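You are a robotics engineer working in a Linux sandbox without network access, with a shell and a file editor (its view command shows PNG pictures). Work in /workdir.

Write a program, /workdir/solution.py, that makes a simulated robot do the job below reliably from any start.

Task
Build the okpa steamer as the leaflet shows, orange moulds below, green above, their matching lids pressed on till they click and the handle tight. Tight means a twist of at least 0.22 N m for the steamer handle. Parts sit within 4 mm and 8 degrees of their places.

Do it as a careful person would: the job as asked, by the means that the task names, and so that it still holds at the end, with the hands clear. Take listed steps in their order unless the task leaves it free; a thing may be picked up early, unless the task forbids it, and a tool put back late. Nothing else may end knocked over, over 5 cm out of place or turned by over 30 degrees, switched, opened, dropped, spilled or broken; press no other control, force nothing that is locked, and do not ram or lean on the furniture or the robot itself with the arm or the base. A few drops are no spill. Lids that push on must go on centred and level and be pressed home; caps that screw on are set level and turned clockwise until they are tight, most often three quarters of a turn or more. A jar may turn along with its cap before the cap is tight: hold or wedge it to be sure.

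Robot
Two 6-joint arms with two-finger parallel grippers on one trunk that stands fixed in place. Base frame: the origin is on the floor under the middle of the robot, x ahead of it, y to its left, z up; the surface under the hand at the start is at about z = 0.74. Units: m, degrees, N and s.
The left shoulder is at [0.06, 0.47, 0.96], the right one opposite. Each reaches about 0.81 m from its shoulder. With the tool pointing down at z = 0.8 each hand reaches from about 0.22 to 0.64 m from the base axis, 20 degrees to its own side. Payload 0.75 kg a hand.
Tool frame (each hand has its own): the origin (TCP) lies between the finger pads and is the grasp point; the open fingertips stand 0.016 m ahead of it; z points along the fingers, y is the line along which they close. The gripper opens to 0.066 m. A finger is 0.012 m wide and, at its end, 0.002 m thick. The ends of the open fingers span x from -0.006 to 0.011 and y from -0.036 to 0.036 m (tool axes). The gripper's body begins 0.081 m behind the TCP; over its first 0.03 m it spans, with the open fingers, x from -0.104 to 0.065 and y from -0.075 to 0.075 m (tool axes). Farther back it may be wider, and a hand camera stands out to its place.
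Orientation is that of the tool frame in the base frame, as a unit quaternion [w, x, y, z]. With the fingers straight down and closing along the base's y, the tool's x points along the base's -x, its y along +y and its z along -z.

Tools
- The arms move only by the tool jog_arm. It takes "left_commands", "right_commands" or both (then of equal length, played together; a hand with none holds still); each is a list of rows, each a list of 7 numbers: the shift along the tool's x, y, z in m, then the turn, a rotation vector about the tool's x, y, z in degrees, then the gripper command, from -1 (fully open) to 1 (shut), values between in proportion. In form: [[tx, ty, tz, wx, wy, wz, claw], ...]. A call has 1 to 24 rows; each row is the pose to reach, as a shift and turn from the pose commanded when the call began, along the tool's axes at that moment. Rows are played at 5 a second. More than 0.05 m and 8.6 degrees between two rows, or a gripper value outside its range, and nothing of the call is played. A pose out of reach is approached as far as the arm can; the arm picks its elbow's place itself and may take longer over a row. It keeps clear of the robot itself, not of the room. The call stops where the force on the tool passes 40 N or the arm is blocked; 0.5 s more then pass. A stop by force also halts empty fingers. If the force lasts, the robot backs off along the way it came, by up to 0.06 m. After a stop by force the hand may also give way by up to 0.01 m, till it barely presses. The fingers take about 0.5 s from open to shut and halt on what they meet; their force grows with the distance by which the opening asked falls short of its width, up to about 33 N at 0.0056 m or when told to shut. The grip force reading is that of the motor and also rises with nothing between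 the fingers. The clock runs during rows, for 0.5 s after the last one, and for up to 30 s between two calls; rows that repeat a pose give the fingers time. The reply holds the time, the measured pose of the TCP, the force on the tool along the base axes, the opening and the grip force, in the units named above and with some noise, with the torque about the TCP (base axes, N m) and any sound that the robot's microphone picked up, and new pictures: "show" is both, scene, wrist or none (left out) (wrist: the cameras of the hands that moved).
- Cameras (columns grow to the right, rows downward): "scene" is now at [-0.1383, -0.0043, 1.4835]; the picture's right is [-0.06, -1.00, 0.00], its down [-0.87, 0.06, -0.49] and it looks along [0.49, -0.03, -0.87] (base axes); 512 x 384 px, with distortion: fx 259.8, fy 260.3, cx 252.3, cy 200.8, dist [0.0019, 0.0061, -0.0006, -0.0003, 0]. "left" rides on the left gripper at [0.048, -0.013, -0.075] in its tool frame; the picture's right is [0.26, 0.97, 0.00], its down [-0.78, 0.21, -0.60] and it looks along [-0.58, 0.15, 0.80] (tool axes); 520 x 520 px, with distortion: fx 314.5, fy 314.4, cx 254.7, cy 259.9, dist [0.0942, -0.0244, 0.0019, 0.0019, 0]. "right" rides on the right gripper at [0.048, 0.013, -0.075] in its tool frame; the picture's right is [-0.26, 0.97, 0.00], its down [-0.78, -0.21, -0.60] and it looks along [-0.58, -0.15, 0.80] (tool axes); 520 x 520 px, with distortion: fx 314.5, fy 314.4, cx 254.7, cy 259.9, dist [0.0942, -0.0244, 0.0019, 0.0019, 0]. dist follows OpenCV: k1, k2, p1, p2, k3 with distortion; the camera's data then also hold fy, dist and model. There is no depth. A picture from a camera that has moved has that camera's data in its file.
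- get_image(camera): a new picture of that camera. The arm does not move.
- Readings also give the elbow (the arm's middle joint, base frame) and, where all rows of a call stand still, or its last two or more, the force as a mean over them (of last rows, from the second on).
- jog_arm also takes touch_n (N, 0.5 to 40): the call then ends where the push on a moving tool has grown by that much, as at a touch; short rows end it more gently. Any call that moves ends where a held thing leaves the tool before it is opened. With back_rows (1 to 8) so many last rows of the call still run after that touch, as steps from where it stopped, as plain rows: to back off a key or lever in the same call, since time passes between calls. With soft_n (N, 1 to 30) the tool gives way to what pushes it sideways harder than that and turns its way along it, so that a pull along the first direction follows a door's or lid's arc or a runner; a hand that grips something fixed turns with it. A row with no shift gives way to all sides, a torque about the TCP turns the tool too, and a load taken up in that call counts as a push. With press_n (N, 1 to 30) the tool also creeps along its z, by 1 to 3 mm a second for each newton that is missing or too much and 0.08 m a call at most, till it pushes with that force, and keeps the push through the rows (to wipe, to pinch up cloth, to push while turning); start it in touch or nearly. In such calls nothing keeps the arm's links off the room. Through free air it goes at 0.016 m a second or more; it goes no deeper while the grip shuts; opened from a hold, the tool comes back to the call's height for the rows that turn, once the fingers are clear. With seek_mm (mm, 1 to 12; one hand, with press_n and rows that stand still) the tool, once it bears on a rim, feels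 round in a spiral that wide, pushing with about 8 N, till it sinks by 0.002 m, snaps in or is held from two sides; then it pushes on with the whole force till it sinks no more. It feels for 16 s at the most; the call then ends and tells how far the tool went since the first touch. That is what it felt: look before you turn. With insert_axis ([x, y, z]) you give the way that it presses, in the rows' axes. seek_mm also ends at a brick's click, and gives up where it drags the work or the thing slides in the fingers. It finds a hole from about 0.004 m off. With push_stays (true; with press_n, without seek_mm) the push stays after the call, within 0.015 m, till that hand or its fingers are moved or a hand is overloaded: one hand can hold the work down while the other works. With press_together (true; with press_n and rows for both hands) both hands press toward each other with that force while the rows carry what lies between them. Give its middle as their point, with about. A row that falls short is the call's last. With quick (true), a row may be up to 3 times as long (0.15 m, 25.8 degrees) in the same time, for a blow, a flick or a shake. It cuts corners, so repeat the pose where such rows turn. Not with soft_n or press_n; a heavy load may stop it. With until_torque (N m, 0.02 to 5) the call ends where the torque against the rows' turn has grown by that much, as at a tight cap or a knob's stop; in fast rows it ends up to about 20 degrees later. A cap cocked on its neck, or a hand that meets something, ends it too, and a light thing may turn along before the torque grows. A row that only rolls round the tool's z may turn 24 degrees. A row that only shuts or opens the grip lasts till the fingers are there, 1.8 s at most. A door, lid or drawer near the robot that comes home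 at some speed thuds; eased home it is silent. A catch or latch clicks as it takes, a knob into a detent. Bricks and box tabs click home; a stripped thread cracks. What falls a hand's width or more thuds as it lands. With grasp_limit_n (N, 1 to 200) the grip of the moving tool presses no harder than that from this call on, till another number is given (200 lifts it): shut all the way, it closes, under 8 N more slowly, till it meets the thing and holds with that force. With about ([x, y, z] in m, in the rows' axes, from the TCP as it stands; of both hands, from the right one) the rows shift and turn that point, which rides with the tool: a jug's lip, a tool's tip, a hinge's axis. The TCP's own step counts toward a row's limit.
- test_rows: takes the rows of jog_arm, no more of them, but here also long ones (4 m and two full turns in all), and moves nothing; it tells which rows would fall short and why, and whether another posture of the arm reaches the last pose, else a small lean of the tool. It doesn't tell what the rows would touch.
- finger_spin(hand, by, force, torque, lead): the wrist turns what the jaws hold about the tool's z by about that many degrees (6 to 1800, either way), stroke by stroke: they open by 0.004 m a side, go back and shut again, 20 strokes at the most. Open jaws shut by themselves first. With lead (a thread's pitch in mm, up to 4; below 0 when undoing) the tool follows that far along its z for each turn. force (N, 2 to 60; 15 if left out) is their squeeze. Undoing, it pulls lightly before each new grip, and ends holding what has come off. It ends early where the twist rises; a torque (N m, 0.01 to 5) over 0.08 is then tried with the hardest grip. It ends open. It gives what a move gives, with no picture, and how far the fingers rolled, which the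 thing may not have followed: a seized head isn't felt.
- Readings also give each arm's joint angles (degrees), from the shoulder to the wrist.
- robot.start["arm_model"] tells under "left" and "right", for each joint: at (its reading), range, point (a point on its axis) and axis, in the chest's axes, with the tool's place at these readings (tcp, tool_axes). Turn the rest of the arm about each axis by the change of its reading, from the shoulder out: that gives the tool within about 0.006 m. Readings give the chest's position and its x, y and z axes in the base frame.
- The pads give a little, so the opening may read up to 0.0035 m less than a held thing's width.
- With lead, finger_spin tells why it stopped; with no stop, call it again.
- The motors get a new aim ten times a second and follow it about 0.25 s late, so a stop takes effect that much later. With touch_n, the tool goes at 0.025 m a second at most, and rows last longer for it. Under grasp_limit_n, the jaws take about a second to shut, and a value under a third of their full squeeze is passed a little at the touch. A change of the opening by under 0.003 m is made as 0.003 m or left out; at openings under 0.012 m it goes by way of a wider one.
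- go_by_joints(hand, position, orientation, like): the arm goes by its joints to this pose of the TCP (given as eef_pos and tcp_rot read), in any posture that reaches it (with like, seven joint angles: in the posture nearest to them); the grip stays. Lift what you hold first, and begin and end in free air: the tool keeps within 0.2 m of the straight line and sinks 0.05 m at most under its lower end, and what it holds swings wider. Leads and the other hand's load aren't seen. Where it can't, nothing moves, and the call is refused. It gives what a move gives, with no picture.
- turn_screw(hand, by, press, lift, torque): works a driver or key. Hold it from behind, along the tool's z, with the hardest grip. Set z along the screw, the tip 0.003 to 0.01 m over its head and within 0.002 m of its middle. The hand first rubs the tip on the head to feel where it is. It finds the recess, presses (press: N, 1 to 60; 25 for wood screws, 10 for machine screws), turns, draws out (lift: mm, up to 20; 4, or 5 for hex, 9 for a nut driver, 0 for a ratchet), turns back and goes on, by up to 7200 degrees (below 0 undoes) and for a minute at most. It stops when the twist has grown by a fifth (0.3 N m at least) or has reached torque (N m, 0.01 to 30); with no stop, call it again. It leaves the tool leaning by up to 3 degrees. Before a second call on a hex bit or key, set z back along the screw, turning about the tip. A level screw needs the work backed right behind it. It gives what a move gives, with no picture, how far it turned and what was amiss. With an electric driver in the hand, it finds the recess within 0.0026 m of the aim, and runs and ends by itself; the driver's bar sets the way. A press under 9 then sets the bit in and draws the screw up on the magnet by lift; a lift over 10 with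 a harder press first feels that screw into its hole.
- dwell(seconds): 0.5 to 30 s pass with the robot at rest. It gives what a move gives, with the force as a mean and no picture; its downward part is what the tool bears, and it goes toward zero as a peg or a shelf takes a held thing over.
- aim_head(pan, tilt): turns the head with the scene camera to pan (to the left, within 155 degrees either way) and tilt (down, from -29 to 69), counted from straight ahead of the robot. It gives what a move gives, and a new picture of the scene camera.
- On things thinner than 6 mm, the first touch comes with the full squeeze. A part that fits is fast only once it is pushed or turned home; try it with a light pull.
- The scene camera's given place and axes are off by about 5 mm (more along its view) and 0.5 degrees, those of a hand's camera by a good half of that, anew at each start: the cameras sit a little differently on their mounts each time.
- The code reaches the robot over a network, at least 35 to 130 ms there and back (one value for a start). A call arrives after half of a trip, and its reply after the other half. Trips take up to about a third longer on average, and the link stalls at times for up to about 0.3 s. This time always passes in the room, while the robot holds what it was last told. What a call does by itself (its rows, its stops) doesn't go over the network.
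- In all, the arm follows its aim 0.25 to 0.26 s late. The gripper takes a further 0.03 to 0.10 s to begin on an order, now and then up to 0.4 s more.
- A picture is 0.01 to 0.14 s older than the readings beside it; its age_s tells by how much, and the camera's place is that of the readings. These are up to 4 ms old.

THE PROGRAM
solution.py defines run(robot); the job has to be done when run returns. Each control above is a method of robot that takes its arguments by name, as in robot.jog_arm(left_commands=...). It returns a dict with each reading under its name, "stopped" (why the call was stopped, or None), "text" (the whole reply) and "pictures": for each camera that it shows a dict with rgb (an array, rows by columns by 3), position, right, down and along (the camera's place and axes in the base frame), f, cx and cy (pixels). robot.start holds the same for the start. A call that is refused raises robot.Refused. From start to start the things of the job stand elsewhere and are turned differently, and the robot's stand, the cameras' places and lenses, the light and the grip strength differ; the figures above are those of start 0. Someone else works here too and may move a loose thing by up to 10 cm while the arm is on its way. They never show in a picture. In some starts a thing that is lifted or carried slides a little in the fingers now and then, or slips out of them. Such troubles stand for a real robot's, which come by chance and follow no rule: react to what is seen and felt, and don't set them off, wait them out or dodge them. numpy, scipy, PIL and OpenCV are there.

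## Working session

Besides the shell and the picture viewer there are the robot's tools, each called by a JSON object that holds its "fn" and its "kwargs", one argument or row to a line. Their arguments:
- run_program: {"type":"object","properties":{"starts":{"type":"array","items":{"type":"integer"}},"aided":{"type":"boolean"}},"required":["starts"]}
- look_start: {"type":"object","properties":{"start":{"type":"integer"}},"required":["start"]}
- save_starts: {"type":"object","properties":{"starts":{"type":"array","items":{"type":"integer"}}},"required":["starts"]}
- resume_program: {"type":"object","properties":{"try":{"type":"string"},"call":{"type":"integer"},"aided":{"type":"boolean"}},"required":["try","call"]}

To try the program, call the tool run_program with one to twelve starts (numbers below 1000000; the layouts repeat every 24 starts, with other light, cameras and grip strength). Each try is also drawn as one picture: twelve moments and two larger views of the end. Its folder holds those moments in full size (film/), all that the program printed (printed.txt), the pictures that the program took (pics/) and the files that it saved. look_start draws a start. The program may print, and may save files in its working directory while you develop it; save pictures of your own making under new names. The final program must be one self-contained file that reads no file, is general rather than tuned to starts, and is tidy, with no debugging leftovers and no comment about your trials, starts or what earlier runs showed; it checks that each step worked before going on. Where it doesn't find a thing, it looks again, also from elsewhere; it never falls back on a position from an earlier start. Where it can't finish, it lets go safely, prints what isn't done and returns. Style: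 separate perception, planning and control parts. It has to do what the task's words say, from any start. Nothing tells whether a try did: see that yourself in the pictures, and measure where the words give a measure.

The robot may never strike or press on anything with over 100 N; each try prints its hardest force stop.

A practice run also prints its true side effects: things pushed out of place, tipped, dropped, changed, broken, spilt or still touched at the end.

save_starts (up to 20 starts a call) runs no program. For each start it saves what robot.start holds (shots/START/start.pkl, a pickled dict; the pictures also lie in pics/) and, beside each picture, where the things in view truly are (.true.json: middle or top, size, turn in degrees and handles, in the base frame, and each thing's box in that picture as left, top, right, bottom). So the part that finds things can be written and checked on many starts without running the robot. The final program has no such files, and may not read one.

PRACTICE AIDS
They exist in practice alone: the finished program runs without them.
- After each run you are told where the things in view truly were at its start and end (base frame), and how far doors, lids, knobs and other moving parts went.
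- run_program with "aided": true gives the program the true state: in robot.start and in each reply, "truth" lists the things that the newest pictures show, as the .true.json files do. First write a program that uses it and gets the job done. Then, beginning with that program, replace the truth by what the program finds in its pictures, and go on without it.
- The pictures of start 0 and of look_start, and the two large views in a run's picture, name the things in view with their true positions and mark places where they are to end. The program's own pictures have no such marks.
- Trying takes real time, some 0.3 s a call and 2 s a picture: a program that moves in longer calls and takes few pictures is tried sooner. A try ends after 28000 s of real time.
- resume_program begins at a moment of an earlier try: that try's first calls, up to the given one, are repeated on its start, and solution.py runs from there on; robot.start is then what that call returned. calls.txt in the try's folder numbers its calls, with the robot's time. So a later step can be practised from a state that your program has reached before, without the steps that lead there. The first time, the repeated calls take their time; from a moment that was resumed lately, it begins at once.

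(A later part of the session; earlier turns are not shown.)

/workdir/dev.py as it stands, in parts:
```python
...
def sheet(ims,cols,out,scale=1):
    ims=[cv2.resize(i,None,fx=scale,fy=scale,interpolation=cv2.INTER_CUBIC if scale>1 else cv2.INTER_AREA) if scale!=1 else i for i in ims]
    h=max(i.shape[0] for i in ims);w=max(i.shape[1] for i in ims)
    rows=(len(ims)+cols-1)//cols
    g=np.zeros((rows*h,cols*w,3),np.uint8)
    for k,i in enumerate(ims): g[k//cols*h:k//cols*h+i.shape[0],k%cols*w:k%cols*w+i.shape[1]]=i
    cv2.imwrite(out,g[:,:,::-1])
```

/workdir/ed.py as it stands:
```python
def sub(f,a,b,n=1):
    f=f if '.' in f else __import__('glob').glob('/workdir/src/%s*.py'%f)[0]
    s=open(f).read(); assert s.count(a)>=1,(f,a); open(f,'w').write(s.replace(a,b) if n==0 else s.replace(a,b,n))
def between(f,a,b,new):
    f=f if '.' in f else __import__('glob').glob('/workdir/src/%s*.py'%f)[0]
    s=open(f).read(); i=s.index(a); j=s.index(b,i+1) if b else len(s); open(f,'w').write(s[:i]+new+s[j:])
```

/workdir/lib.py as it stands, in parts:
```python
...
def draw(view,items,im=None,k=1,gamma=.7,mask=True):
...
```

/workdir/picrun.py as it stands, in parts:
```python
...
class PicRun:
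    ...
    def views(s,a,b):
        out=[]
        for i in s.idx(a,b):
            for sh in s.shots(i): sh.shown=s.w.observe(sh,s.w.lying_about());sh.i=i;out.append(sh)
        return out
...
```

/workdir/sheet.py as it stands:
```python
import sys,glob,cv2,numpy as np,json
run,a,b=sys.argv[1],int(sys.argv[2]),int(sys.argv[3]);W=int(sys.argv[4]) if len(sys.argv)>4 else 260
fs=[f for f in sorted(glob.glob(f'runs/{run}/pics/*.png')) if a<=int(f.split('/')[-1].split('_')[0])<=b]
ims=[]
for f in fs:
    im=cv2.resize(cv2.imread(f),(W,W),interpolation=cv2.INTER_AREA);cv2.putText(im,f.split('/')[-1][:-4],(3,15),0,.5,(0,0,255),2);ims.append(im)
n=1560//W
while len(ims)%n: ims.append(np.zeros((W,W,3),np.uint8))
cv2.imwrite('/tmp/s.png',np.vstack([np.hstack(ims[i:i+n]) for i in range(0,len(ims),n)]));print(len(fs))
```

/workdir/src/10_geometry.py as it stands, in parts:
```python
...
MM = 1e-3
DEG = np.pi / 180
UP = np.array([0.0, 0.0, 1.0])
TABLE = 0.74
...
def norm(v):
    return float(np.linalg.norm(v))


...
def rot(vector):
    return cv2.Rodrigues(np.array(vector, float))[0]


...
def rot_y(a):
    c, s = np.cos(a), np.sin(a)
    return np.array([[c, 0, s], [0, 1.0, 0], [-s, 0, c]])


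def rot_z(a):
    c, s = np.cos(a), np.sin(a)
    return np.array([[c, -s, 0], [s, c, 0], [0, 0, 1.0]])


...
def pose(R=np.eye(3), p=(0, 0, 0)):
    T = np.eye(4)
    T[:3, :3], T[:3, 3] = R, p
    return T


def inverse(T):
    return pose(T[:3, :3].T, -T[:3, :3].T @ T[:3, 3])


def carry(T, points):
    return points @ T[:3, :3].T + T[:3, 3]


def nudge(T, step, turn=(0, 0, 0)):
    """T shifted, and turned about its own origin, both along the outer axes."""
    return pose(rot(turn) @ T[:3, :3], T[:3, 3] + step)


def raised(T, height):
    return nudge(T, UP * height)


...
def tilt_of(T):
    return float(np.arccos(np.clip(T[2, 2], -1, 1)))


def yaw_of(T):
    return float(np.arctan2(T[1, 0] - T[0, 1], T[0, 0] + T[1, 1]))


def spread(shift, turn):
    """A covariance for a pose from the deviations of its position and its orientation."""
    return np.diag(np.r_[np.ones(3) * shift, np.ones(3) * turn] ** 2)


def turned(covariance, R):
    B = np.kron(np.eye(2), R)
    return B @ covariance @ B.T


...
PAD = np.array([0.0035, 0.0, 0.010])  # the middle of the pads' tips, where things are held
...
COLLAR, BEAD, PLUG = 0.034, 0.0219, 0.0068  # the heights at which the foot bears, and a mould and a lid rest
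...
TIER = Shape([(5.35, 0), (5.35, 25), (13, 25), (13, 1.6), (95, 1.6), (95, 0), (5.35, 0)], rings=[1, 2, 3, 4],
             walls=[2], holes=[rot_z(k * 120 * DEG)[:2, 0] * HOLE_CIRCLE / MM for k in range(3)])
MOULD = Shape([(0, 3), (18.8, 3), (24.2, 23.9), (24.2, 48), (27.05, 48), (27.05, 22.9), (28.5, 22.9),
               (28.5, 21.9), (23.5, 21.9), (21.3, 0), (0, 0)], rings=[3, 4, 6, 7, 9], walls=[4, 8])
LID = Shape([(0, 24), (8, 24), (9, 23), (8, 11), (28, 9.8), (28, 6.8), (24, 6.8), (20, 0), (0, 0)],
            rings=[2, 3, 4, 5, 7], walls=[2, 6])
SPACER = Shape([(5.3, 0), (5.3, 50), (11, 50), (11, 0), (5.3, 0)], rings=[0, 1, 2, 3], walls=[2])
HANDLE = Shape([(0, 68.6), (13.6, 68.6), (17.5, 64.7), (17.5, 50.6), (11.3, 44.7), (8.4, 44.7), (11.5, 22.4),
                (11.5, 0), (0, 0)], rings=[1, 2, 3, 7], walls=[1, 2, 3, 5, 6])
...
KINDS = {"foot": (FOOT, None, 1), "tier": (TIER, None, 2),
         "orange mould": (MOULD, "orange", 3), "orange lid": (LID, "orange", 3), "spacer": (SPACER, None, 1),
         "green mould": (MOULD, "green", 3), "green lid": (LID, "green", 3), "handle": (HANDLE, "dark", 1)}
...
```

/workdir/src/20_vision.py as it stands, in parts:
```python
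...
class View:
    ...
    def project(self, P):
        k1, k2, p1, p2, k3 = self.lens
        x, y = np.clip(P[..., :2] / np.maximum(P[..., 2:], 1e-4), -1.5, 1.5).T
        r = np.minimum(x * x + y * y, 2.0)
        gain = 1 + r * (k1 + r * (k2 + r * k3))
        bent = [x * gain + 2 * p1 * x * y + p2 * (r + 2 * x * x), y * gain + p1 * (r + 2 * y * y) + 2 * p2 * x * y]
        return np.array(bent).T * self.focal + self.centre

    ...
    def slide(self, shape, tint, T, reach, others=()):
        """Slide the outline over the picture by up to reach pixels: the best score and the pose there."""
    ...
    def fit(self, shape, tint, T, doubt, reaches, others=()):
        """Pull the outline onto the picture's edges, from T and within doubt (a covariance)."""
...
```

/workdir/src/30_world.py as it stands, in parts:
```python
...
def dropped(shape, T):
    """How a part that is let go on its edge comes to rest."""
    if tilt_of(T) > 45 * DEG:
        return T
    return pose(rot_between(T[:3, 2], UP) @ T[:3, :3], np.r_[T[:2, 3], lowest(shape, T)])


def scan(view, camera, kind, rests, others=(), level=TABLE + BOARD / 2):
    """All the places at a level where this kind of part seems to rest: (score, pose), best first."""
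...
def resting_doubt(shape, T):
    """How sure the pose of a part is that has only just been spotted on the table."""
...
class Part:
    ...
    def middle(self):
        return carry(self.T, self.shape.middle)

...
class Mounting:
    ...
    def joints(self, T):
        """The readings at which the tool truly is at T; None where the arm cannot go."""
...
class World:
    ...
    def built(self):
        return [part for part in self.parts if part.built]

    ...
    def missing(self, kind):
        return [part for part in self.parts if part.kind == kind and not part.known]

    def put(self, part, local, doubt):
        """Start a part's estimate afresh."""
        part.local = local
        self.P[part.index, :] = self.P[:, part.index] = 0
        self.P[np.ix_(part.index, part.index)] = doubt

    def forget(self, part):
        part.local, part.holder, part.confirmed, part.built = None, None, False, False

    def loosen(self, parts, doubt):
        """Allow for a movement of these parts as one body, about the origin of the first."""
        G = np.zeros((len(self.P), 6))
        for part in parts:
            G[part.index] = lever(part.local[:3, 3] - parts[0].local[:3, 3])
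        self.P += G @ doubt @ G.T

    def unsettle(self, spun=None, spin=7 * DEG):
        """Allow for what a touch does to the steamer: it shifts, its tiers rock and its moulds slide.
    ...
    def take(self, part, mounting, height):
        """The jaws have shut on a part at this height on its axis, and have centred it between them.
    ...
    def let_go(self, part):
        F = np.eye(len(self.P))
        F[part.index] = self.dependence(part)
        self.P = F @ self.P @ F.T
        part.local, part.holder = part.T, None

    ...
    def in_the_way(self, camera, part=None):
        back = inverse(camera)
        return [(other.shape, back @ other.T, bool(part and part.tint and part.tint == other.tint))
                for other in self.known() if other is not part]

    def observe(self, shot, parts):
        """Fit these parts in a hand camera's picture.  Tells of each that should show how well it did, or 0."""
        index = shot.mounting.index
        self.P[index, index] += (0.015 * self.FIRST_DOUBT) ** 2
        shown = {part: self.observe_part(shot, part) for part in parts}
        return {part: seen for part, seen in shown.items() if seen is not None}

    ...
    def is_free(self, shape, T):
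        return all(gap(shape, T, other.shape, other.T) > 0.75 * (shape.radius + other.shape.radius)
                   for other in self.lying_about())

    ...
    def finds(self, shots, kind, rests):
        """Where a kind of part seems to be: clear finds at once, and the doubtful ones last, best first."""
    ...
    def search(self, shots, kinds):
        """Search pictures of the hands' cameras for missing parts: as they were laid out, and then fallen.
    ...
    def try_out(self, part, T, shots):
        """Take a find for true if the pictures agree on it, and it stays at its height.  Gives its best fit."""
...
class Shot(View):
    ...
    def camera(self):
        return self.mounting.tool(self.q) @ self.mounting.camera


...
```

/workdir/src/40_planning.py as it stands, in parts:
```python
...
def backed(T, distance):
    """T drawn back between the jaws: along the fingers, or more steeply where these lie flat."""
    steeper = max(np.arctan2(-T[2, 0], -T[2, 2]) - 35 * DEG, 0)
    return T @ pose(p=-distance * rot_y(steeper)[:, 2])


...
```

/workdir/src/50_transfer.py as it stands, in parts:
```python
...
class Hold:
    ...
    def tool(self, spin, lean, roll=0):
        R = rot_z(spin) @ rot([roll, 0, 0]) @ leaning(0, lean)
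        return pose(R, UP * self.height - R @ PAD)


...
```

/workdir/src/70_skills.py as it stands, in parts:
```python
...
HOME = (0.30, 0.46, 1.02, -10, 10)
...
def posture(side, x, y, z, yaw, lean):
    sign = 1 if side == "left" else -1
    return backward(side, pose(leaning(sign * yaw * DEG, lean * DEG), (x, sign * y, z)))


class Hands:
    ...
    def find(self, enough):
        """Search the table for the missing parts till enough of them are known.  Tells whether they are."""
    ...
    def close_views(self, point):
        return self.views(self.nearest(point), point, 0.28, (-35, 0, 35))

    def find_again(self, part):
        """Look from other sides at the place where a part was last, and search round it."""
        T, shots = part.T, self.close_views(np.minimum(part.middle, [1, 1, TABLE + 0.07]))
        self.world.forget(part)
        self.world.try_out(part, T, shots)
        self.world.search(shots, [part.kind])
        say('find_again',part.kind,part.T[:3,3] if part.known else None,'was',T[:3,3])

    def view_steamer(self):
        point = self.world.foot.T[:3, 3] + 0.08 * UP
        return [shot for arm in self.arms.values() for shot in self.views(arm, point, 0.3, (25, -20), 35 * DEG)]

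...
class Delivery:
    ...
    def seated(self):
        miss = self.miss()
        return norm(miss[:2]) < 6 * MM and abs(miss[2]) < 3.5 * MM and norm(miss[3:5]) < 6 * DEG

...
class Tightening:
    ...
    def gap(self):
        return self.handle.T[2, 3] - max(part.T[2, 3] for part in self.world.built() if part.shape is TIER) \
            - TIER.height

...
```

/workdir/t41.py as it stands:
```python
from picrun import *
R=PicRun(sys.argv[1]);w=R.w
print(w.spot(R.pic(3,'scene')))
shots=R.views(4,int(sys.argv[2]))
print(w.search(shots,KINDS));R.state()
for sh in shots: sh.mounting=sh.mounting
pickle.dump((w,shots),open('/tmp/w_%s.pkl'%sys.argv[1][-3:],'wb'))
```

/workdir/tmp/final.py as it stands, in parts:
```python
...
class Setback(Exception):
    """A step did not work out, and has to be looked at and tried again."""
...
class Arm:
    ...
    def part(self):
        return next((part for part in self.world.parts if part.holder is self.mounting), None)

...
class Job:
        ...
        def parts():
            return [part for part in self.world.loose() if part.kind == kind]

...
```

View /tmp/s.png

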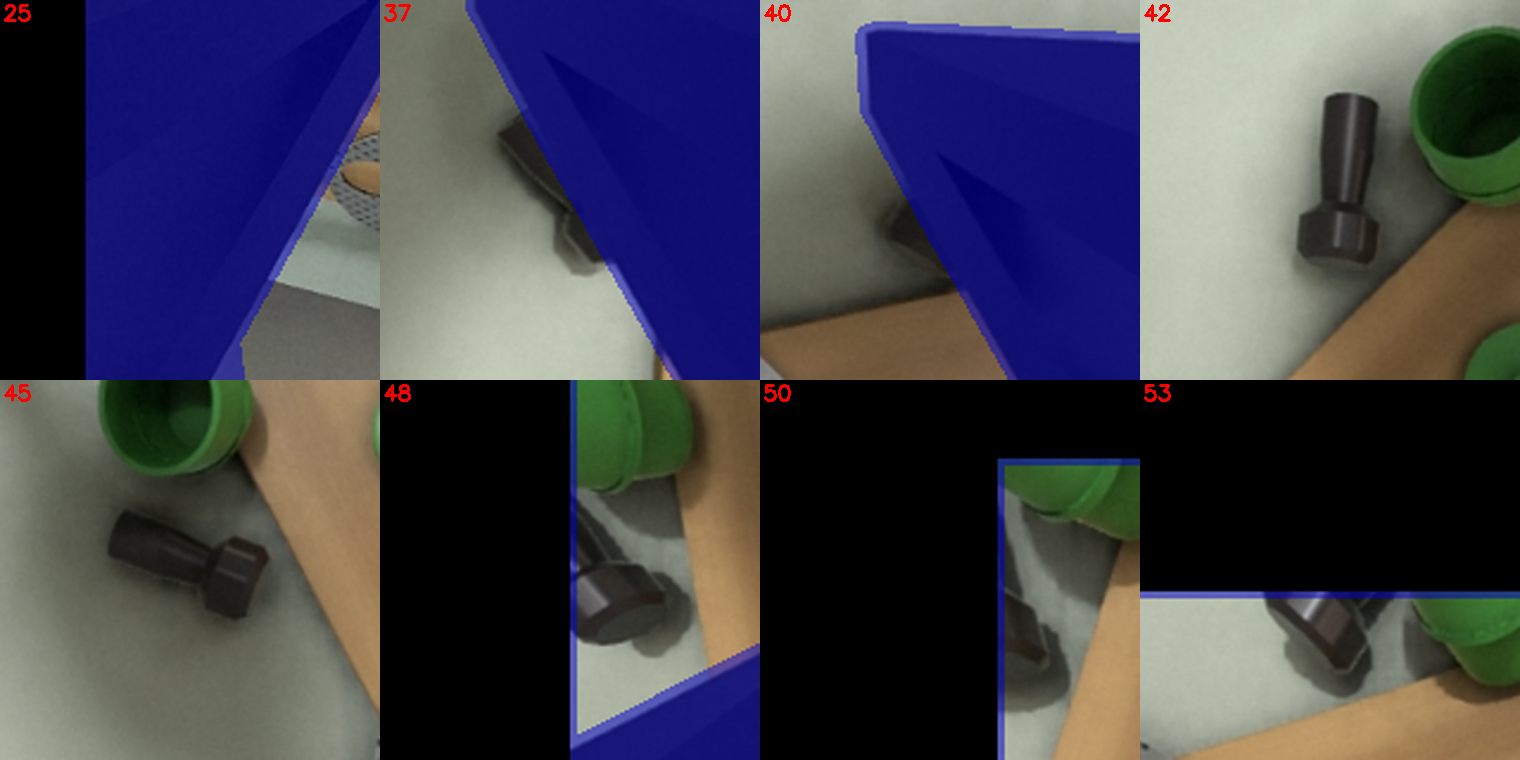

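```bash
cd /workdir && export OMP_NUM_THREADS=1 OPENBLAS_NUM_THREADS=1 && cat > t43.py <<'E'
from picrun import *
w,shots=pickle.load(open('/tmp/w_292.pkl','rb'));pt=np.array([.43,-.43,TABLE+.004]);ims=[]
for sh in shots:
  if sh.i in(42,45):
    back=inverse(sh.camera);r=[]
    for a in range(0,360,4):
        rest=pose(rot_z(a*DEG),UP*.0157)@pose(rot_y(np.pi/2-7.3*DEG))@pose(p=-HANDLE.middle)
        s,T=sh.slide(HANDLE,'dark',back@pose(p=pt)@rest,40);r.append((s,a,T))
    r.sort(key=lambda x:-x[0]);print(sh.i,[(round(float(s),2),a) for s,a,T in r[:14]])
    s,a,T=r[0];f=sh.fit(HANDLE,'dark',T,turned(resting_doubt(HANDLE,sh.camera@T),back[:3,:3]),(4,3,2,2));print(f.quality,carry(sh.camera@f.T,HANDLE.middle)*1000,tilt_of(sh.camera@f.T)/DEG)
    im=draw(sh,[(HANDLE,T),(HANDLE,f.T,(0,255,0))],k=3);u=(sh.project(carry(T,HANDLE.middle))*3).astype(int);ims.append(im[u[1]-200:u[1]+200,u[0]-200:u[0]+200])
sheet(ims,2,'/tmp/s.png',1)
E
python t43.py
```

```text
42 [(0.55, 40), (0.53, 44), (0.47, 36), (0.43, 48), (0.34, 32), (0.33, 52), (0.33, 276), (0.32, 208), (0.32, 280), (0.32, 272), (0.32, 204), (0.32, 268), (0.3, 212), (0.3, 56)]
0.7713333678789547 [ 424.32 -425.71  753.67] 83.00647338828202
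45 [(0.52, 40), (0.5, 44), (0.46, 36), (0.41, 48), (0.38, 32), (0.35, 208), (0.35, 212), (0.34, 216), (0.34, 204), (0.34, 28), (0.33, 220), (0.32, 232), (0.32, 52), (0.32, 228)]
0.7485784700488993 [ 423.4  -426.06  747.62] 87.86914057976578
```

```bash
cd /workdir && export OMP_NUM_THREADS=1 OPENBLAS_NUM_THREADS=1 && cat > t44.py <<'E'
from picrun import *
R=PicRun('032_start292');R.w=w=pickle.load(open('/tmp/w_292.pkl','rb'))[0]
import lib
for p in w.parts: p.shape=KINDS[p.kind][0]
R.views(66,182)
foot,lower,upper=w.parts[:3];foot.built=True
def setp(p,c,yaw,bearer):
    w.put(p,pose(rot_z(yaw*DEG),np.array(c)-p.shape.middle),spread(4*MM,2*DEG));p.confirmed=p.built=True;p.bearer=bearer
setp(lower,[.559,.066,.786],49+90,foot)
P=[[.547,.008],[.513,.106],[.616,.085]]
ms=[p for p in w.parts if p.kind=='orange mould'];ls=[p for p in w.parts if p.kind=='orange lid']
for m,l,xy in zip(ms,ls,P): setp(m,xy+[.779],0,lower);setp(l,xy+[.809],0,m);m.lid=l
w.loosen([foot],spread(3*MM,0))
for sh in R.views(381,390): print(sh.i,{p.kind[:9]+str(p.index[0]//6-6):round(float(q),2) for p,q in sh.shown.items() if p.built})
sp=[p for p in w.parts if p.kind=='spacer'][0];setp(sp,list(foot.middle[:2])+[.824],0,foot)
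for sh in R.shots(419): print(419,{p.kind[:9]+str(p.index[0]//6-6):round(float(q),2) for p,q in w.observe(sh,w.built()).items()})
print('lower yaw',yaw_of(lower.T)/DEG,'upper yaw',yaw_of(upper.T)/DEG, upper.middle)
pickle.dump(w,open('/tmp/w_292b.pkl','wb'))
E
time python t44.py
cat > t45.py <<'E'
from picrun import *
R=PicRun('032_start292');R.w=w=pickle.load(open('/tmp/w_292b.pkl','rb'))
for p in w.parts: p.shape=KINDS[p.kind][0]
foot,lower,upper=w.parts[:3];m=w.mountings['right'];ims=[]
def look(i,parts,width={}):
    for sh in R.shots(i,width,home=False):
        r=w.observe(sh,parts);print(i,sh.mounting.side,{p.kind[:9]+str(p.index[0]//6-6):round(float(q),2) for p,q in r.items()},'| upper',np.round((upper.T[:3,3]-foot.T[:3,3])/MM,1),'tilt %.1f yaw %.1f lower %.1f'%(tilt_of(upper.T)/DEG,yaw_of(upper.T)/DEG%120,yaw_of(lower.T)/DEG%120))
        ims.append(draw(sh,[(TIER,inverse(sh.camera)@upper.T)]))
w.loosen([upper], spread(np.array([2, 2, 1]) * MM, 2 * DEG));w.mountings['left'].q=posture('left',*HOME)
look(422,[upper],{'right':.048})
q=R.q(427,'right');T=m.tool(q);T=nudge(T,np.array([0,0,carry(upper.T,UP*.016)[2]-carry(T,PAD)[2]]));m.q=m.joints(T);print('pad off',(carry(T,PAD)-carry(upper.T,UP*.016))/MM, 'lean',np.arccos(-T[2,2])/DEG)
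w.take(upper,m,.016)
look(427,[upper],{'right':.026})
for i in(435,440,443): look(i,w.built()+[upper],{'right':.026})
T=m.now;m.q=m.joints(raised(T,foot.T[2,3]+COLLAR+.075-upper.T[2,3]));w.let_go(upper);w.loosen([upper],spread(1.5*MM,2*DEG));w.unsettle()
look(453,w.built()+[upper],{'right':.066})
w.loosen([upper], spread(np.array([2, 2, 1]) * MM, 2 * DEG));m.q=posture('right',*HOME)
look(460,w.built()+[upper],{'left':.048})
for i in(462,464,466): look(i,w.built()+[upper],{'left':.048})
sheet(ims,4,'/tmp/s.png',.75)
E
python t45.py
```

```text
381 {'foot0': 0.87, 'tier1': 0.78, 'orange mo3': 0.57, 'orange mo4': 0.6, 'orange mo5': 0.74, 'orange li6': 0.86, 'orange li7': 0.77, 'orange li8': 0.82}
384 {'foot0': 0.9, 'tier1': 0.74, 'orange mo3': 0.6, 'orange mo4': 0.0, 'orange mo5': 0.72, 'orange li6': 0.9, 'orange li7': 0.8, 'orange li8': 0.82}
387 {'foot0': 0.82, 'tier1': 0.84, 'orange mo3': 0.61, 'orange mo4': 0.0, 'orange mo5': 0.77, 'orange li6': 0.81, 'orange li7': 0.71, 'orange li8': 0.8}
390 {'foot0': 0.9, 'tier1': 0.75, 'orange mo3': 0.0, 'orange mo4': 0.6, 'orange mo5': 0.72, 'orange li6': 0.77, 'orange li7': 0.77, 'orange li8': 0.82}
419 {'tier1': 0.89, 'orange mo3': 0.64, 'orange mo4': 0.73, 'orange mo5': 0.78, 'orange li6': 0.89, 'orange li7': 0.93, 'orange li8': 0.87, 'spacer9': 0.83}
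419 {'foot0': 0.94, 'tier1': 0.79, 'orange mo3': 0.64, 'orange mo4': 0.62, 'orange mo5': 0.75, 'orange li6': 0.83, 'orange li7': 0.7, 'orange li8': 0.77, 'spacer9': 0.73}
lower yaw 139.00062923216953 upper yaw 66.00609654052134 [ 0.6  -0.31  0.76]
422 right {'tier2': 0.82} | upper [  41.4 -374.8    9.6] tilt 0.3 yaw 66.1 lower 19.0
pad off [-1.27  0.59  0.  ] lean 50.14926663397905
427 right {'tier2': 0.81} | upper [  39.8 -373.6   44.2] tilt 0.5 yaw 66.1 lower 19.0
435 left {'foot0': 0.84, 'tier1': 0.73, 'orange mo3': 0.59, 'orange mo4': 0.6, 'orange mo5': 0.73, 'orange li6': 0.81, 'orange li7': 0.75, 'orange li8': 0.79, 'spacer9': 0.8, 'tier2': 0.8} | upper [ -2.6  -0.9 148.4] tilt 1.3 yaw 18.5 lower 19.0
435 right {'tier2': 0.79} | upper [ -2.6  -0.9 148.3] tilt 1.3 yaw 18.5 lower 19.0
440 left {'foot0': 0.92, 'tier1': 0.69, 'orange mo3': 0.62, 'orange mo4': 0.58, 'orange mo5': 0.7, 'orange li6': 0.83, 'orange li7': 0.8, 'orange li8': 0.8, 'spacer9': 0.77, 'tier2': 0.81} | upper [  0.5  -0.4 155. ] tilt 0.5 yaw 18.4 lower 19.0
440 right {'tier2': 0.81} | upper [  0.5  -0.4 155. ] tilt 0.5 yaw 18.4 lower 19.0
443 left {'foot0': 0.93, 'tier1': 0.71, 'orange mo3': 0.62, 'orange mo4': 0.62, 'orange mo5': 0.7, 'orange li6': 0.87, 'orange li7': 0.8, 'orange li8': 0.8, 'spacer9': 0.76, 'tier2': 0.81} | upper [ -0.5  -0.3 154.7] tilt 0.2 yaw 18.5 lower 19.0
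443 right {'tier2': 0.81} | upper [ -0.5  -0.3 154.7] tilt 0.2 yaw 18.5 lower 19.0
453 left {'foot0': 0.87, 'tier1': 0.77, 'orange mo3': 0.74, 'orange mo4': 0.58, 'orange mo5': 0.72, 'orange li7': 0.72, 'tier2': 0.73} | upper [ -0.8  -0.4 108.8] tilt 0.2 yaw 22.7 lower 18.8
453 right {'tier2': 0.79} | upper [ -1.   -0.3 108.9] tilt 0.2 yaw 23.4 lower 18.8
460 left {'tier2': 0.85} | upper [ -0.7   0.5 109.1] tilt 0.1 yaw 26.4 lower 18.8
462 left {'tier1': 0.9, 'orange mo4': 0.69, 'orange li7': 0.83, 'orange li8': 0.81, 'tier2': 0.82} | upper [ -0.8   0.3 109. ] tilt 0.2 yaw 26.4 lower 18.7
464 left {'tier1': 0.84, 'orange mo4': 0.73, 'orange li7': 0.83, 'orange li8': 0.92, 'tier2': 0.85} | upper [ -0.8   0.3 108.8] tilt 0.2 yaw 26.5 lower 18.8
466 left {'orange mo4': 0.58, 'orange li7': 0.75, 'tier2': 0.84} | upper [ -0.8   0.4 108.8] tilt 0.2 yaw 26.5 lower 18.9
real	0m15.211s
user	0m14.959s
sys	0m0.138s
```

```bash
cd /workdir && export OMP_NUM_THREADS=1 OPENBLAS_NUM_THREADS=1 && cat >> t45.py <<'E'
for i,h in((460,'left'),(453,'right')):
    T=w.mountings[h].tool(R.q(i,h));G=backed(T,-.06);print(i,'implied grip point minus true',(carry(G,PAD)-carry(upper.T,UP*.016))/MM,'y axis',G[:3,1],'lean',np.arccos(-G[2,2])/DEG)
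E
python t45.py | tail -2; awk '$1>=392 && $1<=412' runs/032_start292/calls.txt | tr '\n' ';' | sed 's/jog_arm//g'
```

```text
460 implied grip point minus true [ 2.15  3.27 28.91] y axis [0.66 0.75 0.05] lean 35.69082787976958
453 implied grip point minus true [ 1.13  0.27 25.09] y axis [-0.75  0.66 -0.  ] lean 52.1641371100067
392 1009.3 s ;393 1010.2 s ;394 1011.0 s ;395 1013.3 s ;396 1014.5 s ;397 1016.6 s ;398 1017.8 s ;399 1019.0 s ;400 1019.7 s ;401 1020.5 s ;402 1021.6 s ;403 1024.2 s ;404 1025.1 s ;405 1032.2 s ;406 1037.6 s ;407 1038.6 s ;408 1043.9 s ;409 1044.9 s ;410 1045.6 s ;411 1049.8 s ;412 1050.6 s ;
```

```bash
cd /workdir
grep -n "def resting_poses" -B2 -A20 src/20_vision.py | head -5; grep -n "resting_poses" src/*.py; cat ed.py; head -12 runs/031_start264/say.txt | cut -c1-200; cat t18.py
```

```text
src/30_world.py:2:def resting_poses(shape, fallen=False):
src/30_world.py:354:            for score, T in scan(view, camera, kind, resting_poses(shape)):
src/30_world.py:383:            for T, shot in self.finds(shots, kind, resting_poses(shape, fallen)) if self.missing(kind) else ():
src/30_world.py:419:            for _, T in scan(shot, shot.camera, top.kind, resting_poses(top.shape), level=top.T[2, 3]):
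src/50_transfer.py:204:        for rest in resting_poses(shape) + resting_poses(shape, fallen=True) * (shape in (MOULD, SPACER)):
def sub(f,a,b,n=1):
    f=f if '.' in f else __import__('glob').glob('/workdir/src/%s*.py'%f)[0]
    s=open(f).read(); assert s.count(a)>=1,(f,a); open(f,'w').write(s.replace(a,b) if n==0 else s.replace(a,b,n))
def between(f,a,b,new):
    f=f if '.' in f else __import__('glob').glob('/workdir/src/%s*.py'%f)[0]
    s=open(f).read(); i=s.index(a); j=s.index(b,i+1) if b else len(s); open(f,'w').write(s[:i]+new+s[j:])
#2 survey for ['foot', 'tier', 'tier', 'orange mould', 'orange mould', 'orange mould', 'orange lid', 'orange lid', 'orange lid', 'spacer', 'green mould', 'green mould', 'green mould', 'green lid', 'gr
#52 lead handle [ 0.32 -0.18  0.76] 0
#52 missing []
#52 ===== tier left 1.1
#55   look ['l'] [] 1
#55 approach tier left lean 35 roll 0 moved [-0.2  0.2  0.2 -0.1  0.2  0. ]
#57 pick err [-0.1  0.3 -0.1 -0.2  0.1  0.1]
#58 width 0.025
#60   look ['l'] [] 1
#60 grip change [-0.2  0.2  0.1  0.3 -0.1  0.1]
#64   look ['r', 'l'] [] 2
#64 hover [ -1.4  -0.3 130.8   0.6  -0.4  -0.8]
# replay the survey of runs offline: t18.py [-v] run...
import lib
from lib import *
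import resource
from multiprocessing import Pool
V='-v' in sys.argv
def replay(run):
    log,notes=loadrun(run);t=time.process_time()
    w=World();st=full(log[0][2]);w.read(st);truth=[]
    for s,m in w.mountings.items(): m.camera,_=measure_mount(s,st)
    shots=[];end=min([n[0] for n in notes if n[1]=='state']+[48])
    for n,k,r in log[1:min(end,48)]:
        if not isinstance(r,dict): continue
        if 'left_eef_pos' in r: w.read(r)
        for c,p in full(r).get('pictures',{}).items():
            if c=='scene': w.spot(p,('foot','tier','handle'))
            else: shots.append(Shot(w,c,p));w.observe(shots[-1],w.lying_about())
    lay=int(run.split('start')[1])%24
    T=json.load(open(glob.glob(f'shots/{lay}/pics/*scene.true.json')[0]));T=T if isinstance(T,list) else T.get('things') or list(T.values())[0]
    truth=all_truth(log) or truth_parts(T)
    if V:
        old=World.try_out
        def new(self,part,T,shots,*a):
            rec=[];lib.note=lambda *a:rec.append(a) if a[0] =='try' else None
            old(self,part,T,shots,*a)
            d=min([gap(part.shape,T,part.shape,X) for k,X,_ in truth if k==part.kind]+[9])
            if part.known!=(d<.025) and part.kind!='handle' and (part.known or d<.025) or part.kind=='handle': print('  try',part.kind,T[:3,3],'off %.3f'%d,'known',part.known,[(np.round(a[3],2).tolist(),a[4],round(lowest(part.shape,a[2]),3)) for a in rec])
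        World.try_out=new
    t1=time.process_time()
    w.search(shots,KINDS)
    if V: World.try_out=old
    bad=[(p.kind,np.round(p.middle,2).tolist()) for p in w.known() if p.kind!='handle' and min([gap(p.shape,p.T,p.shape,X) for k,X,_ in truth if k==p.kind]+[9])>.012]
    print(run,len(shots),'shots %.0f+%.0f s'%(t1-t,time.process_time()-t1),resource.getrusage(0).ru_maxrss//1024,'MB missing',[p.kind for p in w.parts if not p.known],'bad',bad,flush=True)
if __name__=='__main__':
    runs=[os.path.basename(d) for a in sys.argv[1:] if a!='-v' for d in sorted(glob.glob('runs/'+a+'*'))]
    Pool(2).map(replay,runs,1)
```

```bash
cd /workdir && for d in runs/02[0236]* runs/031*; do [ -f $d/say.txt ] && echo "${d:5} $(grep -E ' missing ' $d/say.txt | cut -c1-70 | tr '\n' ' ') | $(grep -E ' lead ' $d/say.txt | awk '{print $3 $4}' | sed 's/\[//' | tr '\n' ' ')"; done | grep -vE "^\S+ #[0-9]+ missing \[\]  \| *(handle )*$"; sed -n 1,25p src/30_world.py; sed -n 372,396p src/30_world.py; grep -n "def find_again" -A9 src/70_skills.py; grep -n "def carry_out" -A16 src/70_skills.py | head -24
```

```text
020_start180 #148 missing ['green mould']  | greenmould greenmould greenmould greenmould 
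020_start190 #80 missing []  | spacer0.26 spacer0.68 spacer0.7 spacer0.54 spacer0.72 spacer0.8 spacer0.71 spacer0.74 spacer spacer0.59 spacer0.77 spacer0.78 spacer spacer spacer0.57 spacer0.26 spacer0.69 spacer0.7 spacer0.67 spacer0.54 
020_start191 #113 missing []  | greenmould greenmould greenmould 
022_start200 #65 missing []  | handle orangemould orangemould 
022_start215 #115 missing []  | handle greenmould greenmould 
023_start234 #54 missing []  | handle0.32 
026_start244 #116 missing []  | handle0.24 handle0.24 handle 
026_start250 #54 missing []  | handle orangemould 
026_start251 #54 missing []  | handle orangemould orangemould orangemould 
026_start263 #117 missing []  | handle greenmould greenmould 

def resting_poses(shape, fallen=False):
    """How a shape may rest about the origin of a level top: as it was laid out, or else after a fall."""
    def lying(height, slope, count):
        return [pose(rot_z(2 * np.pi * k / count), UP * height) @ pose(rot_y(np.pi / 2 - slope * DEG))
                @ pose(p=-shape.middle) for k in range(count)]

    if shape is HANDLE:
        return [] if fallen else lying(0.0157, 7.3, 14) + [pose()]
    if not fallen:
        return [pose(rot_z(k * 15 * DEG)) for k in range(8 if shape is TIER else 1)]
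    if shape is SPACER:
        return lying(shape.radius, 0, 14)
    if shape is MOULD:
        return lying(0.028, 0, 10) + [pose(rot_y(np.pi), UP * shape.height)]
    return lying(0.015, -55, 8) if shape is LID else []


def dropped(shape, T):
    """How a part that is let go on its edge comes to rest."""
    if tilt_of(T) > 45 * DEG:
        return T
    return pose(rot_between(T[:3, 2], UP) @ T[:3, :3], np.r_[T[:2, 3], lowest(shape, T)])


                    doubtful.append((score, T, shot))
        yield from (find[1:] for find in sorted(doubtful, key=lambda find: -find[0]))

    def search(self, shots, kinds):
        """Search pictures of the hands' cameras for missing parts: as they were laid out, and then fallen.

        Gives the finds that were not borne out but deserve a closer look, best first: (kind, point).
        """
        leads = []
        for fallen, kind in itertools.product((False, True), kinds):
            shape, tried = KINDS[kind][0], []
            for T, shot in self.finds(shots, kind, resting_poses(shape, fallen)) if self.missing(kind) else ():
                if self.is_free(shape, T) and sum(gap(shape, T, shape, other) < 0.015 for other in tried) < 2:
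                    tried.append(T)
                    support = self.try_out(self.missing(kind)[0], T, sorted(shots, key=lambda other: other is not shot))
                    if not self.missing(kind):
                        break
                    if support and all(norm(carry(T, shape.middle) - point) > 0.05 for _, _, point in leads):
                        leads.append((support, kind, carry(T, shape.middle)))
        return [lead[1:] for lead in sorted(leads, key=lambda lead: -lead[0]) if self.missing(lead[1])]

    def try_out(self, part, T, shots):
        """Take a find for true if the pictures agree on it, and it stays at its height.  Gives its best fit."""
        level, margin = lowest(part.shape, T), 0.15 if part.tint in ("orange", "green") else 0.42
        for _ in range(2):
129:    def find_again(self, part):
130-        """Look from other sides at the place where a part was last, and search round it."""
131-        T, shots = part.T, self.close_views(np.minimum(part.middle, [1, 1, TABLE + 0.07]))
132-        self.world.forget(part)
133-        self.world.try_out(part, T, shots)
134-        self.world.search(shots, [part.kind])
135-        say('find_again',part.kind,part.T[:3,3] if part.known else None,'was',T[:3,3])
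136-
137-    def view_steamer(self):
138-        point = self.world.foot.T[:3, 3] + 0.08 * UP
358:    def carry_out(self):
359-        self.enter()
360-        self.lower()
361-        self.press()
362-        self.release()
363-        self.look()
364-        say('released',mm(self.miss()))
365-        if self.seat.bearer and not self.part.built:
366-            if not self.seated():
367-                raise Setback(f"the {self.part.kind} does not sit right")
368-            self.build_in()
369-
370-
371-# ---- Bringing the tiers into line --------------------------------------------------------------------
372-
373-class Alignment:
374-    """Pressing the lids on turns the upper tier a little.  A hand turns it back by the knob of a lid."""
--
403:    def carry_out(self):
404-        say('twist',self.twist()/DEG)
405-        for _ in range(3):
406-            if self.twist() > self.CLOSE_ENOUGH:
407-                self.turn()
408-                self.hands.view_steamer()
```

```bash
cd /workdir && export OMP_NUM_THREADS=1 OPENBLAS_NUM_THREADS=1 && cp -r src src_v1 && python - <<'E'
from ed import *
between('30','def resting_poses(shape, fallen=False):','def dropped(shape, T):','''def lying_poses(shape, height, slope, count):
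    return [pose(rot_z(2 * np.pi * k / count), UP * height) @ pose(rot_y(np.pi / 2 - slope * DEG))
            @ pose(p=-shape.middle) for k in range(count)]


def resting_poses(shape):
    """How a shape may have been laid out about the origin of a level top."""
    if shape is HANDLE:
        return lying_poses(shape, 0.0157, 7.3, 14) + [pose()]
    return [pose(rot_z(k * 15 * DEG)) for k in range(8 if shape is TIER else 1)]


def fallen_poses(shape):
    """How it may rest there after a fall."""
    if shape is SPACER:
        return lying_poses(shape, shape.radius, 0, 14)
    if shape is MOULD:
        return lying_poses(shape, 0.028, 0, 10) + [pose(rot_y(np.pi), UP * shape.height)]
    return lying_poses(shape, 0.015, -55, 8) if shape is LID else []


def odd_poses(shape):
    """How else it may rest: propped on the edge of a board, or lying between the angles given above."""
    about = pose(p=shape.middle)
    propped = [about @ pose(rot(rot_z(k * 45 * DEG)[0] * 20 * DEG)) @ inverse(about) for k in range(8)]
    lying = [rest for rest in resting_poses(shape) + fallen_poses(shape) if abs(rest[2, 2]) < 0.5]
    return propped * (shape in (MOULD, LID)) + [pose(rot_z(turn * DEG)) @ rest for rest in lying for turn in (-9, 9)]


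''')
between('30','    def search(self, shots, kinds):','    def try_out(self, part, T, shots):','''    def search(self, shots, kinds):
        """Search pictures of the hands' cameras for missing parts, in their likeliest poses first.

        Gives the finds that were not borne out but deserve a closer look, best first: (kind, point).
        """
        doubtful, leads = [], []
        for poses, kind in itertools.product((resting_poses, odd_poses, fallen_poses), kinds):
            shape, tried = KINDS[kind][0], []
            for T, shot in self.finds(shots, kind, poses(shape)) if self.missing(kind) else ():
                if self.is_free(shape, T) and sum(gap(shape, T, shape, other) < 0.015 for other in tried) < 2:
                    tried.append(T)
                    support = self.try_out(self.missing(kind)[0], T, sorted(shots, key=lambda other: other is not shot))
                    if not self.missing(kind):
                        break
                    doubtful.append((support, kind, T))
        for support, kind, T in sorted(doubtful, key=lambda find: -find[0]):
            shape = KINDS[kind][0]
            point = carry(T, shape.middle)
            if support and self.missing(kind) and self.is_free(shape, T):
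                leads += [(kind, point)] * all(norm(point - other) > 0.05 for _, other in leads)
        return leads

''')
sub('50','resting_poses(shape, fallen=True)','fallen_poses(shape)')
between('70','    def find_again(self, part):','    def view_steamer(self):','''    def find_again(self, part, *places):
        """Look from other sides for a part: in these places, where it was last, and round about."""
        places, shots = (*places, part.T), self.close_views(np.minimum(part.middle, [1, 1, TABLE + 0.07]))
        self.world.forget(part)
        for T in places:
            if not part.known:
                self.world.try_out(part, T, shots)
        self.world.search(shots, [part.kind])
        say('find_again',part.kind,part.T[:3,3] if part.known else None,'was',places[-1][:3,3])

''')
sub('70','''            if not self.seated():
                raise Setback(f"the {self.part.kind} does not sit right")
''','''            if not self.seated():  # it may have caught on its way down, and have dropped in when let go
                self.hands.find_again(self.part, self.seat.T)
            if not (self.part.known and self.seated()):
                raise Setback(f"the {self.part.kind} does not sit right")
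''')
E
sed -i 's/^for sh in shots: sh.mounting=sh.mounting$//; s/^print(w.search(shots,KINDS));R.state()/t=time.process_time();print(w.search(shots,KINDS),time.process_time()-t);R.state()/' t41.py
(python t41.py 032_start311 58 > /tmp/a311 2>&1 &) ; python t41.py 032_start292 58 | grep -E "^\[|handle|green m"; sleep 5; grep -E "^\[|handle|green m" /tmp/a311; grep -n "def lower" -B22 -A26 src/70_skills.py
```

```text
[('handle', array([0.24, 0.52, 0.76]))]
[] 121.906342658
  green mould (array([ 0.32, -0.25,  0.77]), 'tilt 0.6 yaw 16.6')
  green mould (array([ 0.29, -0.15,  0.77]), 'tilt 21.6 yaw -3.1')
  green mould (array([ 0.37, -0.4 ,  0.78]), 'tilt 11.8 yaw 8.3')
  handle (array([ 0.43, -0.42,  0.75]), 'tilt 83.8 yaw 47.6')
[('handle', array([ 0.64, -0.05,  0.76])), ('handle', array([ 0.61, -0.05,  0.78]))]
[] 94.331302741
  green mould (array([ 0.38, -0.51,  0.76]), 'tilt 0.7 yaw 11.3')
  green mould (array([ 0.39, -0.19,  0.77]), 'tilt 2.2 yaw -1.8')
  green mould None
  handle (array([ 0.65, -0.05,  0.76]), 'tilt 82.6 yaw 15.7')
288-        def near(spot):
289-            return np.exp(-(np.linalg.norm(spots - spot, axis=-1) / (2.2 * self.seat.play)) ** 2)
290-
291-        chance, aside = np.exp(-0.5 * (spots ** 2).sum(axis=1) / (3 * self.seat.play) ** 2), np.zeros(2)
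292-        for _ in range(self.DIPS):
293-            if self.dip(aside):
294-                return True
295-            chance *= 1 - 0.7 * near(self.miss()[:2])
296-            aside = spots[(near(spots[:, None]) @ chance).argmax()]
297-            self.arm.line(self.tool_at(self.seat.entry + 0.006, aside), 0.004)
298-            self.arm.settle(self.tool_at(self.seat.entry + 0.003, aside), 2 * self.seat.play, 2 * MM,
299-                            self.part.local[:3, 3], tries=2)
300-        return False
301-
302-    def enter(self):
303-        self.approach()
304-        for _ in range(3):
305-            self.line_up()
306-            if not self.narrow or self.feel_in():
307-                return
308-        raise BadGrip(f"the {self.part.kind} does not go into its seat")
309-
310:    def lower(self):
311-        self.arm.line(self.tool_at(0), 0.005 if self.seat.entry > 0.025 else 0.002, rest=1)
312-        say('down',mm(self.miss()))
313-
314-    def press(self):
315-        """Push the part home; a lid till it clicks."""
316-        for force in self.seat.pushes:
317-            if not self.arm.clicked:
318-                self.arm.push(force)
319-                say('pushed',force,mm(self.miss()),self.arm.reply[self.arm.side+'_ft_force'],self.arm.mounting.width,extra(self.arm.reply))
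320-        if self.clicks and self.miss()[2] < 0:
321-            self.rock()
322-        self.arm.relax()
323-        if self.clicks and not self.arm.clicked:
324-            raise NoClick(f"the {self.part.kind} does not click")
325-        if self.clicks:  # the tier is still tipped, and would spring back if the lid were let go there
326-            self.arm.line(self.tool_at(-0.5 * MM), 0.002, rest=1)
327-            say('eased',mm(self.miss()))
328-
329-    def rock(self):
330-        """A tier tips outward under the push.  Tip the lid the same way, and round, till it clicks."""
331-        start, middle = self.arm.tool, pose(p=self.part.middle)
332-        outward = unit((self.part.middle - self.world.foot.middle) * [1, 1, 0])
333-        for force, side in itertools.product((21, 27), (0, 1, -1)):
334-            if not self.arm.clicked:
335-                tip = pose(rot(2.5 * DEG * (np.cross(UP, outward) + side * outward)))
336-                self.arm.line(middle @ tip @ inverse(middle) @ start, 0.003, rest=1, press=force)
```

```bash
cd /workdir && export OMP_NUM_THREADS=1 OPENBLAS_NUM_THREADS=1 && python - <<'E'
import json,glob
import collections
for n in list(range(24))+[311]:
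    T=json.load(open(f'shots/{n}/pics/000_scene.true.json'));T=T if isinstance(T,list) else T.get('things') or list(T.values())[0]
    print(n,[(t['name'][0]+t['name'].split()[1][0],t['tilt'],t['centre'][:2]) for t in T if t.get('tilt',0)>3 and 'mould' in t['name']])
E
cat > t46.py <<'E'
from picrun import *
w,shots=pickle.load(open('/tmp/w_311.pkl','rb'));pt=np.array([.311,-.317,TABLE+.004]);ims=[]
for p in w.parts: p.shape=KINDS[p.kind][0]
for sh in shots:
  if sh.i in(42,45,48,53):
    back=inverse(sh.camera);r=[];about=pose(p=MOULD.middle)
    for t in (0,10,15,20,25,30):
      for a in range(0,360,15):
        rest=about@pose(rot(rot_z(a*DEG)[0]*t*DEG))@inverse(about)
        s,T=sh.slide(MOULD,'green',back@pose(p=pt)@rest,40);r.append((s,(t,a),T))
    r.sort(key=lambda x:-x[0]);print(sh.i,[(round(float(s),2),a) for s,a,T in r[:8]])
    s,a,T=r[0];f=sh.fit(MOULD,'green',T,turned(resting_doubt(MOULD,sh.camera@T),back[:3,:3]),(4,3,2,2));print(f.quality,f.share,carry(sh.camera@f.T,MOULD.middle)*1000,tilt_of(sh.camera@f.T)/DEG)
    print([(round(float(s),2),np.round(carry(T,MOULD.middle),3),int(tilt_of(T)/DEG)) for s,T in scan(sh,sh.camera,'green mould',odd_poses(MOULD),w.in_the_way(sh.camera)) if norm(T[:3,3]-pt)<.06])
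    im=draw(sh,[(MOULD,T),(MOULD,f.T,(0,255,255))],k=3);im=cv2.copyMakeBorder(im,200,200,200,200,0);u=(sh.project(carry(T,MOULD.middle))*3).astype(int)+200;ims.append(im[u[1]-190:u[1]+190,u[0]-190:u[0]+190])
sheet(ims,4,'/tmp/s.png',1)
E
python t46.py
```

```text
0 []
1 [('gm', 22, [0.308, -0.2])]
2 []
3 []
4 [('om', 13, [0.343, 0.202]), ('gm', 23, [0.373, -0.392]), ('gm', 22, [0.299, -0.144])]
5 [('om', 21, [0.327, 0.458]), ('gm', 20, [0.329, -0.204])]
6 [('om', 13, [0.314, 0.418])]
7 [('om', 18, [0.453, 0.15]), ('gm', 14, [0.312, -0.444])]
8 [('om', 20, [0.316, 0.315])]
9 [('om', 23, [0.367, 0.46])]
10 [('om', 14, [0.324, 0.51]), ('gm', 21, [0.337, -0.39])]
11 [('om', 17, [0.303, 0.418])]
12 [('om', 23, [0.332, 0.506]), ('gm', 19, [0.258, -0.225])]
13 []
14 [('om', 21, [0.327, 0.457])]
15 [('om', 20, [0.334, 0.409]), ('om', 17, [0.303, 0.251]), ('gm', 22, [0.308, -0.425]), ('gm', 20, [0.307, -0.214])]
16 []
17 [('om', 21, [0.307, 0.158]), ('gm', 15, [0.524, -0.325])]
18 [('om', 14, [0.306, 0.405]), ('gm', 16, [0.302, -0.206]), ('gm', 13, [0.336, -0.348])]
19 [('gm', 20, [0.336, -0.438])]
20 [('om', 24, [0.429, 0.147]), ('gm', 14, [0.29, -0.118])]
21 [('gm', 22, [0.308, -0.2])]
22 [('om', 16, [0.326, 0.564]), ('om', 24, [0.319, 0.255]), ('gm', 19, [0.313, -0.002])]
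23 [('om', 20, [0.307, 0.417]), ('gm', 23, [0.309, -0.322])]
311 [('om', 20, [0.307, 0.417]), ('gm', 23, [0.309, -0.322])]
42 [(0.69, (20, 90)), (0.68, (25, 90)), (0.66, (20, 105)), (0.66, (15, 90)), (0.65, (20, 75)), (0.65, (25, 105)), (0.64, (15, 75)), (0.63, (15, 105))]
0.763275790131672 0.9951219512195122 [ 315.33 -318.47  767.16] 22.642280656947083
[(0.35, array([ 0.29, -0.32,  0.77]), 23), (0.26, array([ 0.33, -0.32,  0.77]), 7)]
45 [(0.5, (20, 90)), (0.47, (25, 90)), (0.47, (15, 90)), (0.47, (20, 105)), (0.47, (20, 75)), (0.46, (15, 105)), (0.45, (25, 75)), (0.45, (15, 75))]
0.7258391622349886 0.7751196172248804 [ 315.96 -318.39  767.39] 22.826027641858165
[(0.24, array([ 0.34, -0.32,  0.77]), 24)]
48 [(0.41, (20, 90)), (0.38, (25, 195)), (0.38, (25, 90)), (0.38, (30, 195)), (0.38, (20, 180)), (0.37, (25, 180)), (0.37, (20, 195)), (0.37, (20, 75))]
0.6291960966290052 0.6971153846153846 [ 316.16 -319.06  768.62] 22.57752558295395
[(0.19, array([ 0.32, -0.31,  0.77]), 15)]
53 [(0.47, (25, 165)), (0.47, (20, 165)), (0.46, (20, 150)), (0.46, (15, 150)), (0.46, (15, 165)), (0.44, (15, 135)), (0.44, (15, 105)), (0.44, (15, 90))]
0.5596415572217467 0.7039473684210527 [ 315.75 -318.22  772.89] 27.278141195760654
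[(0.2, array([ 0.31, -0.3 ,  0.77]), 23)]
```

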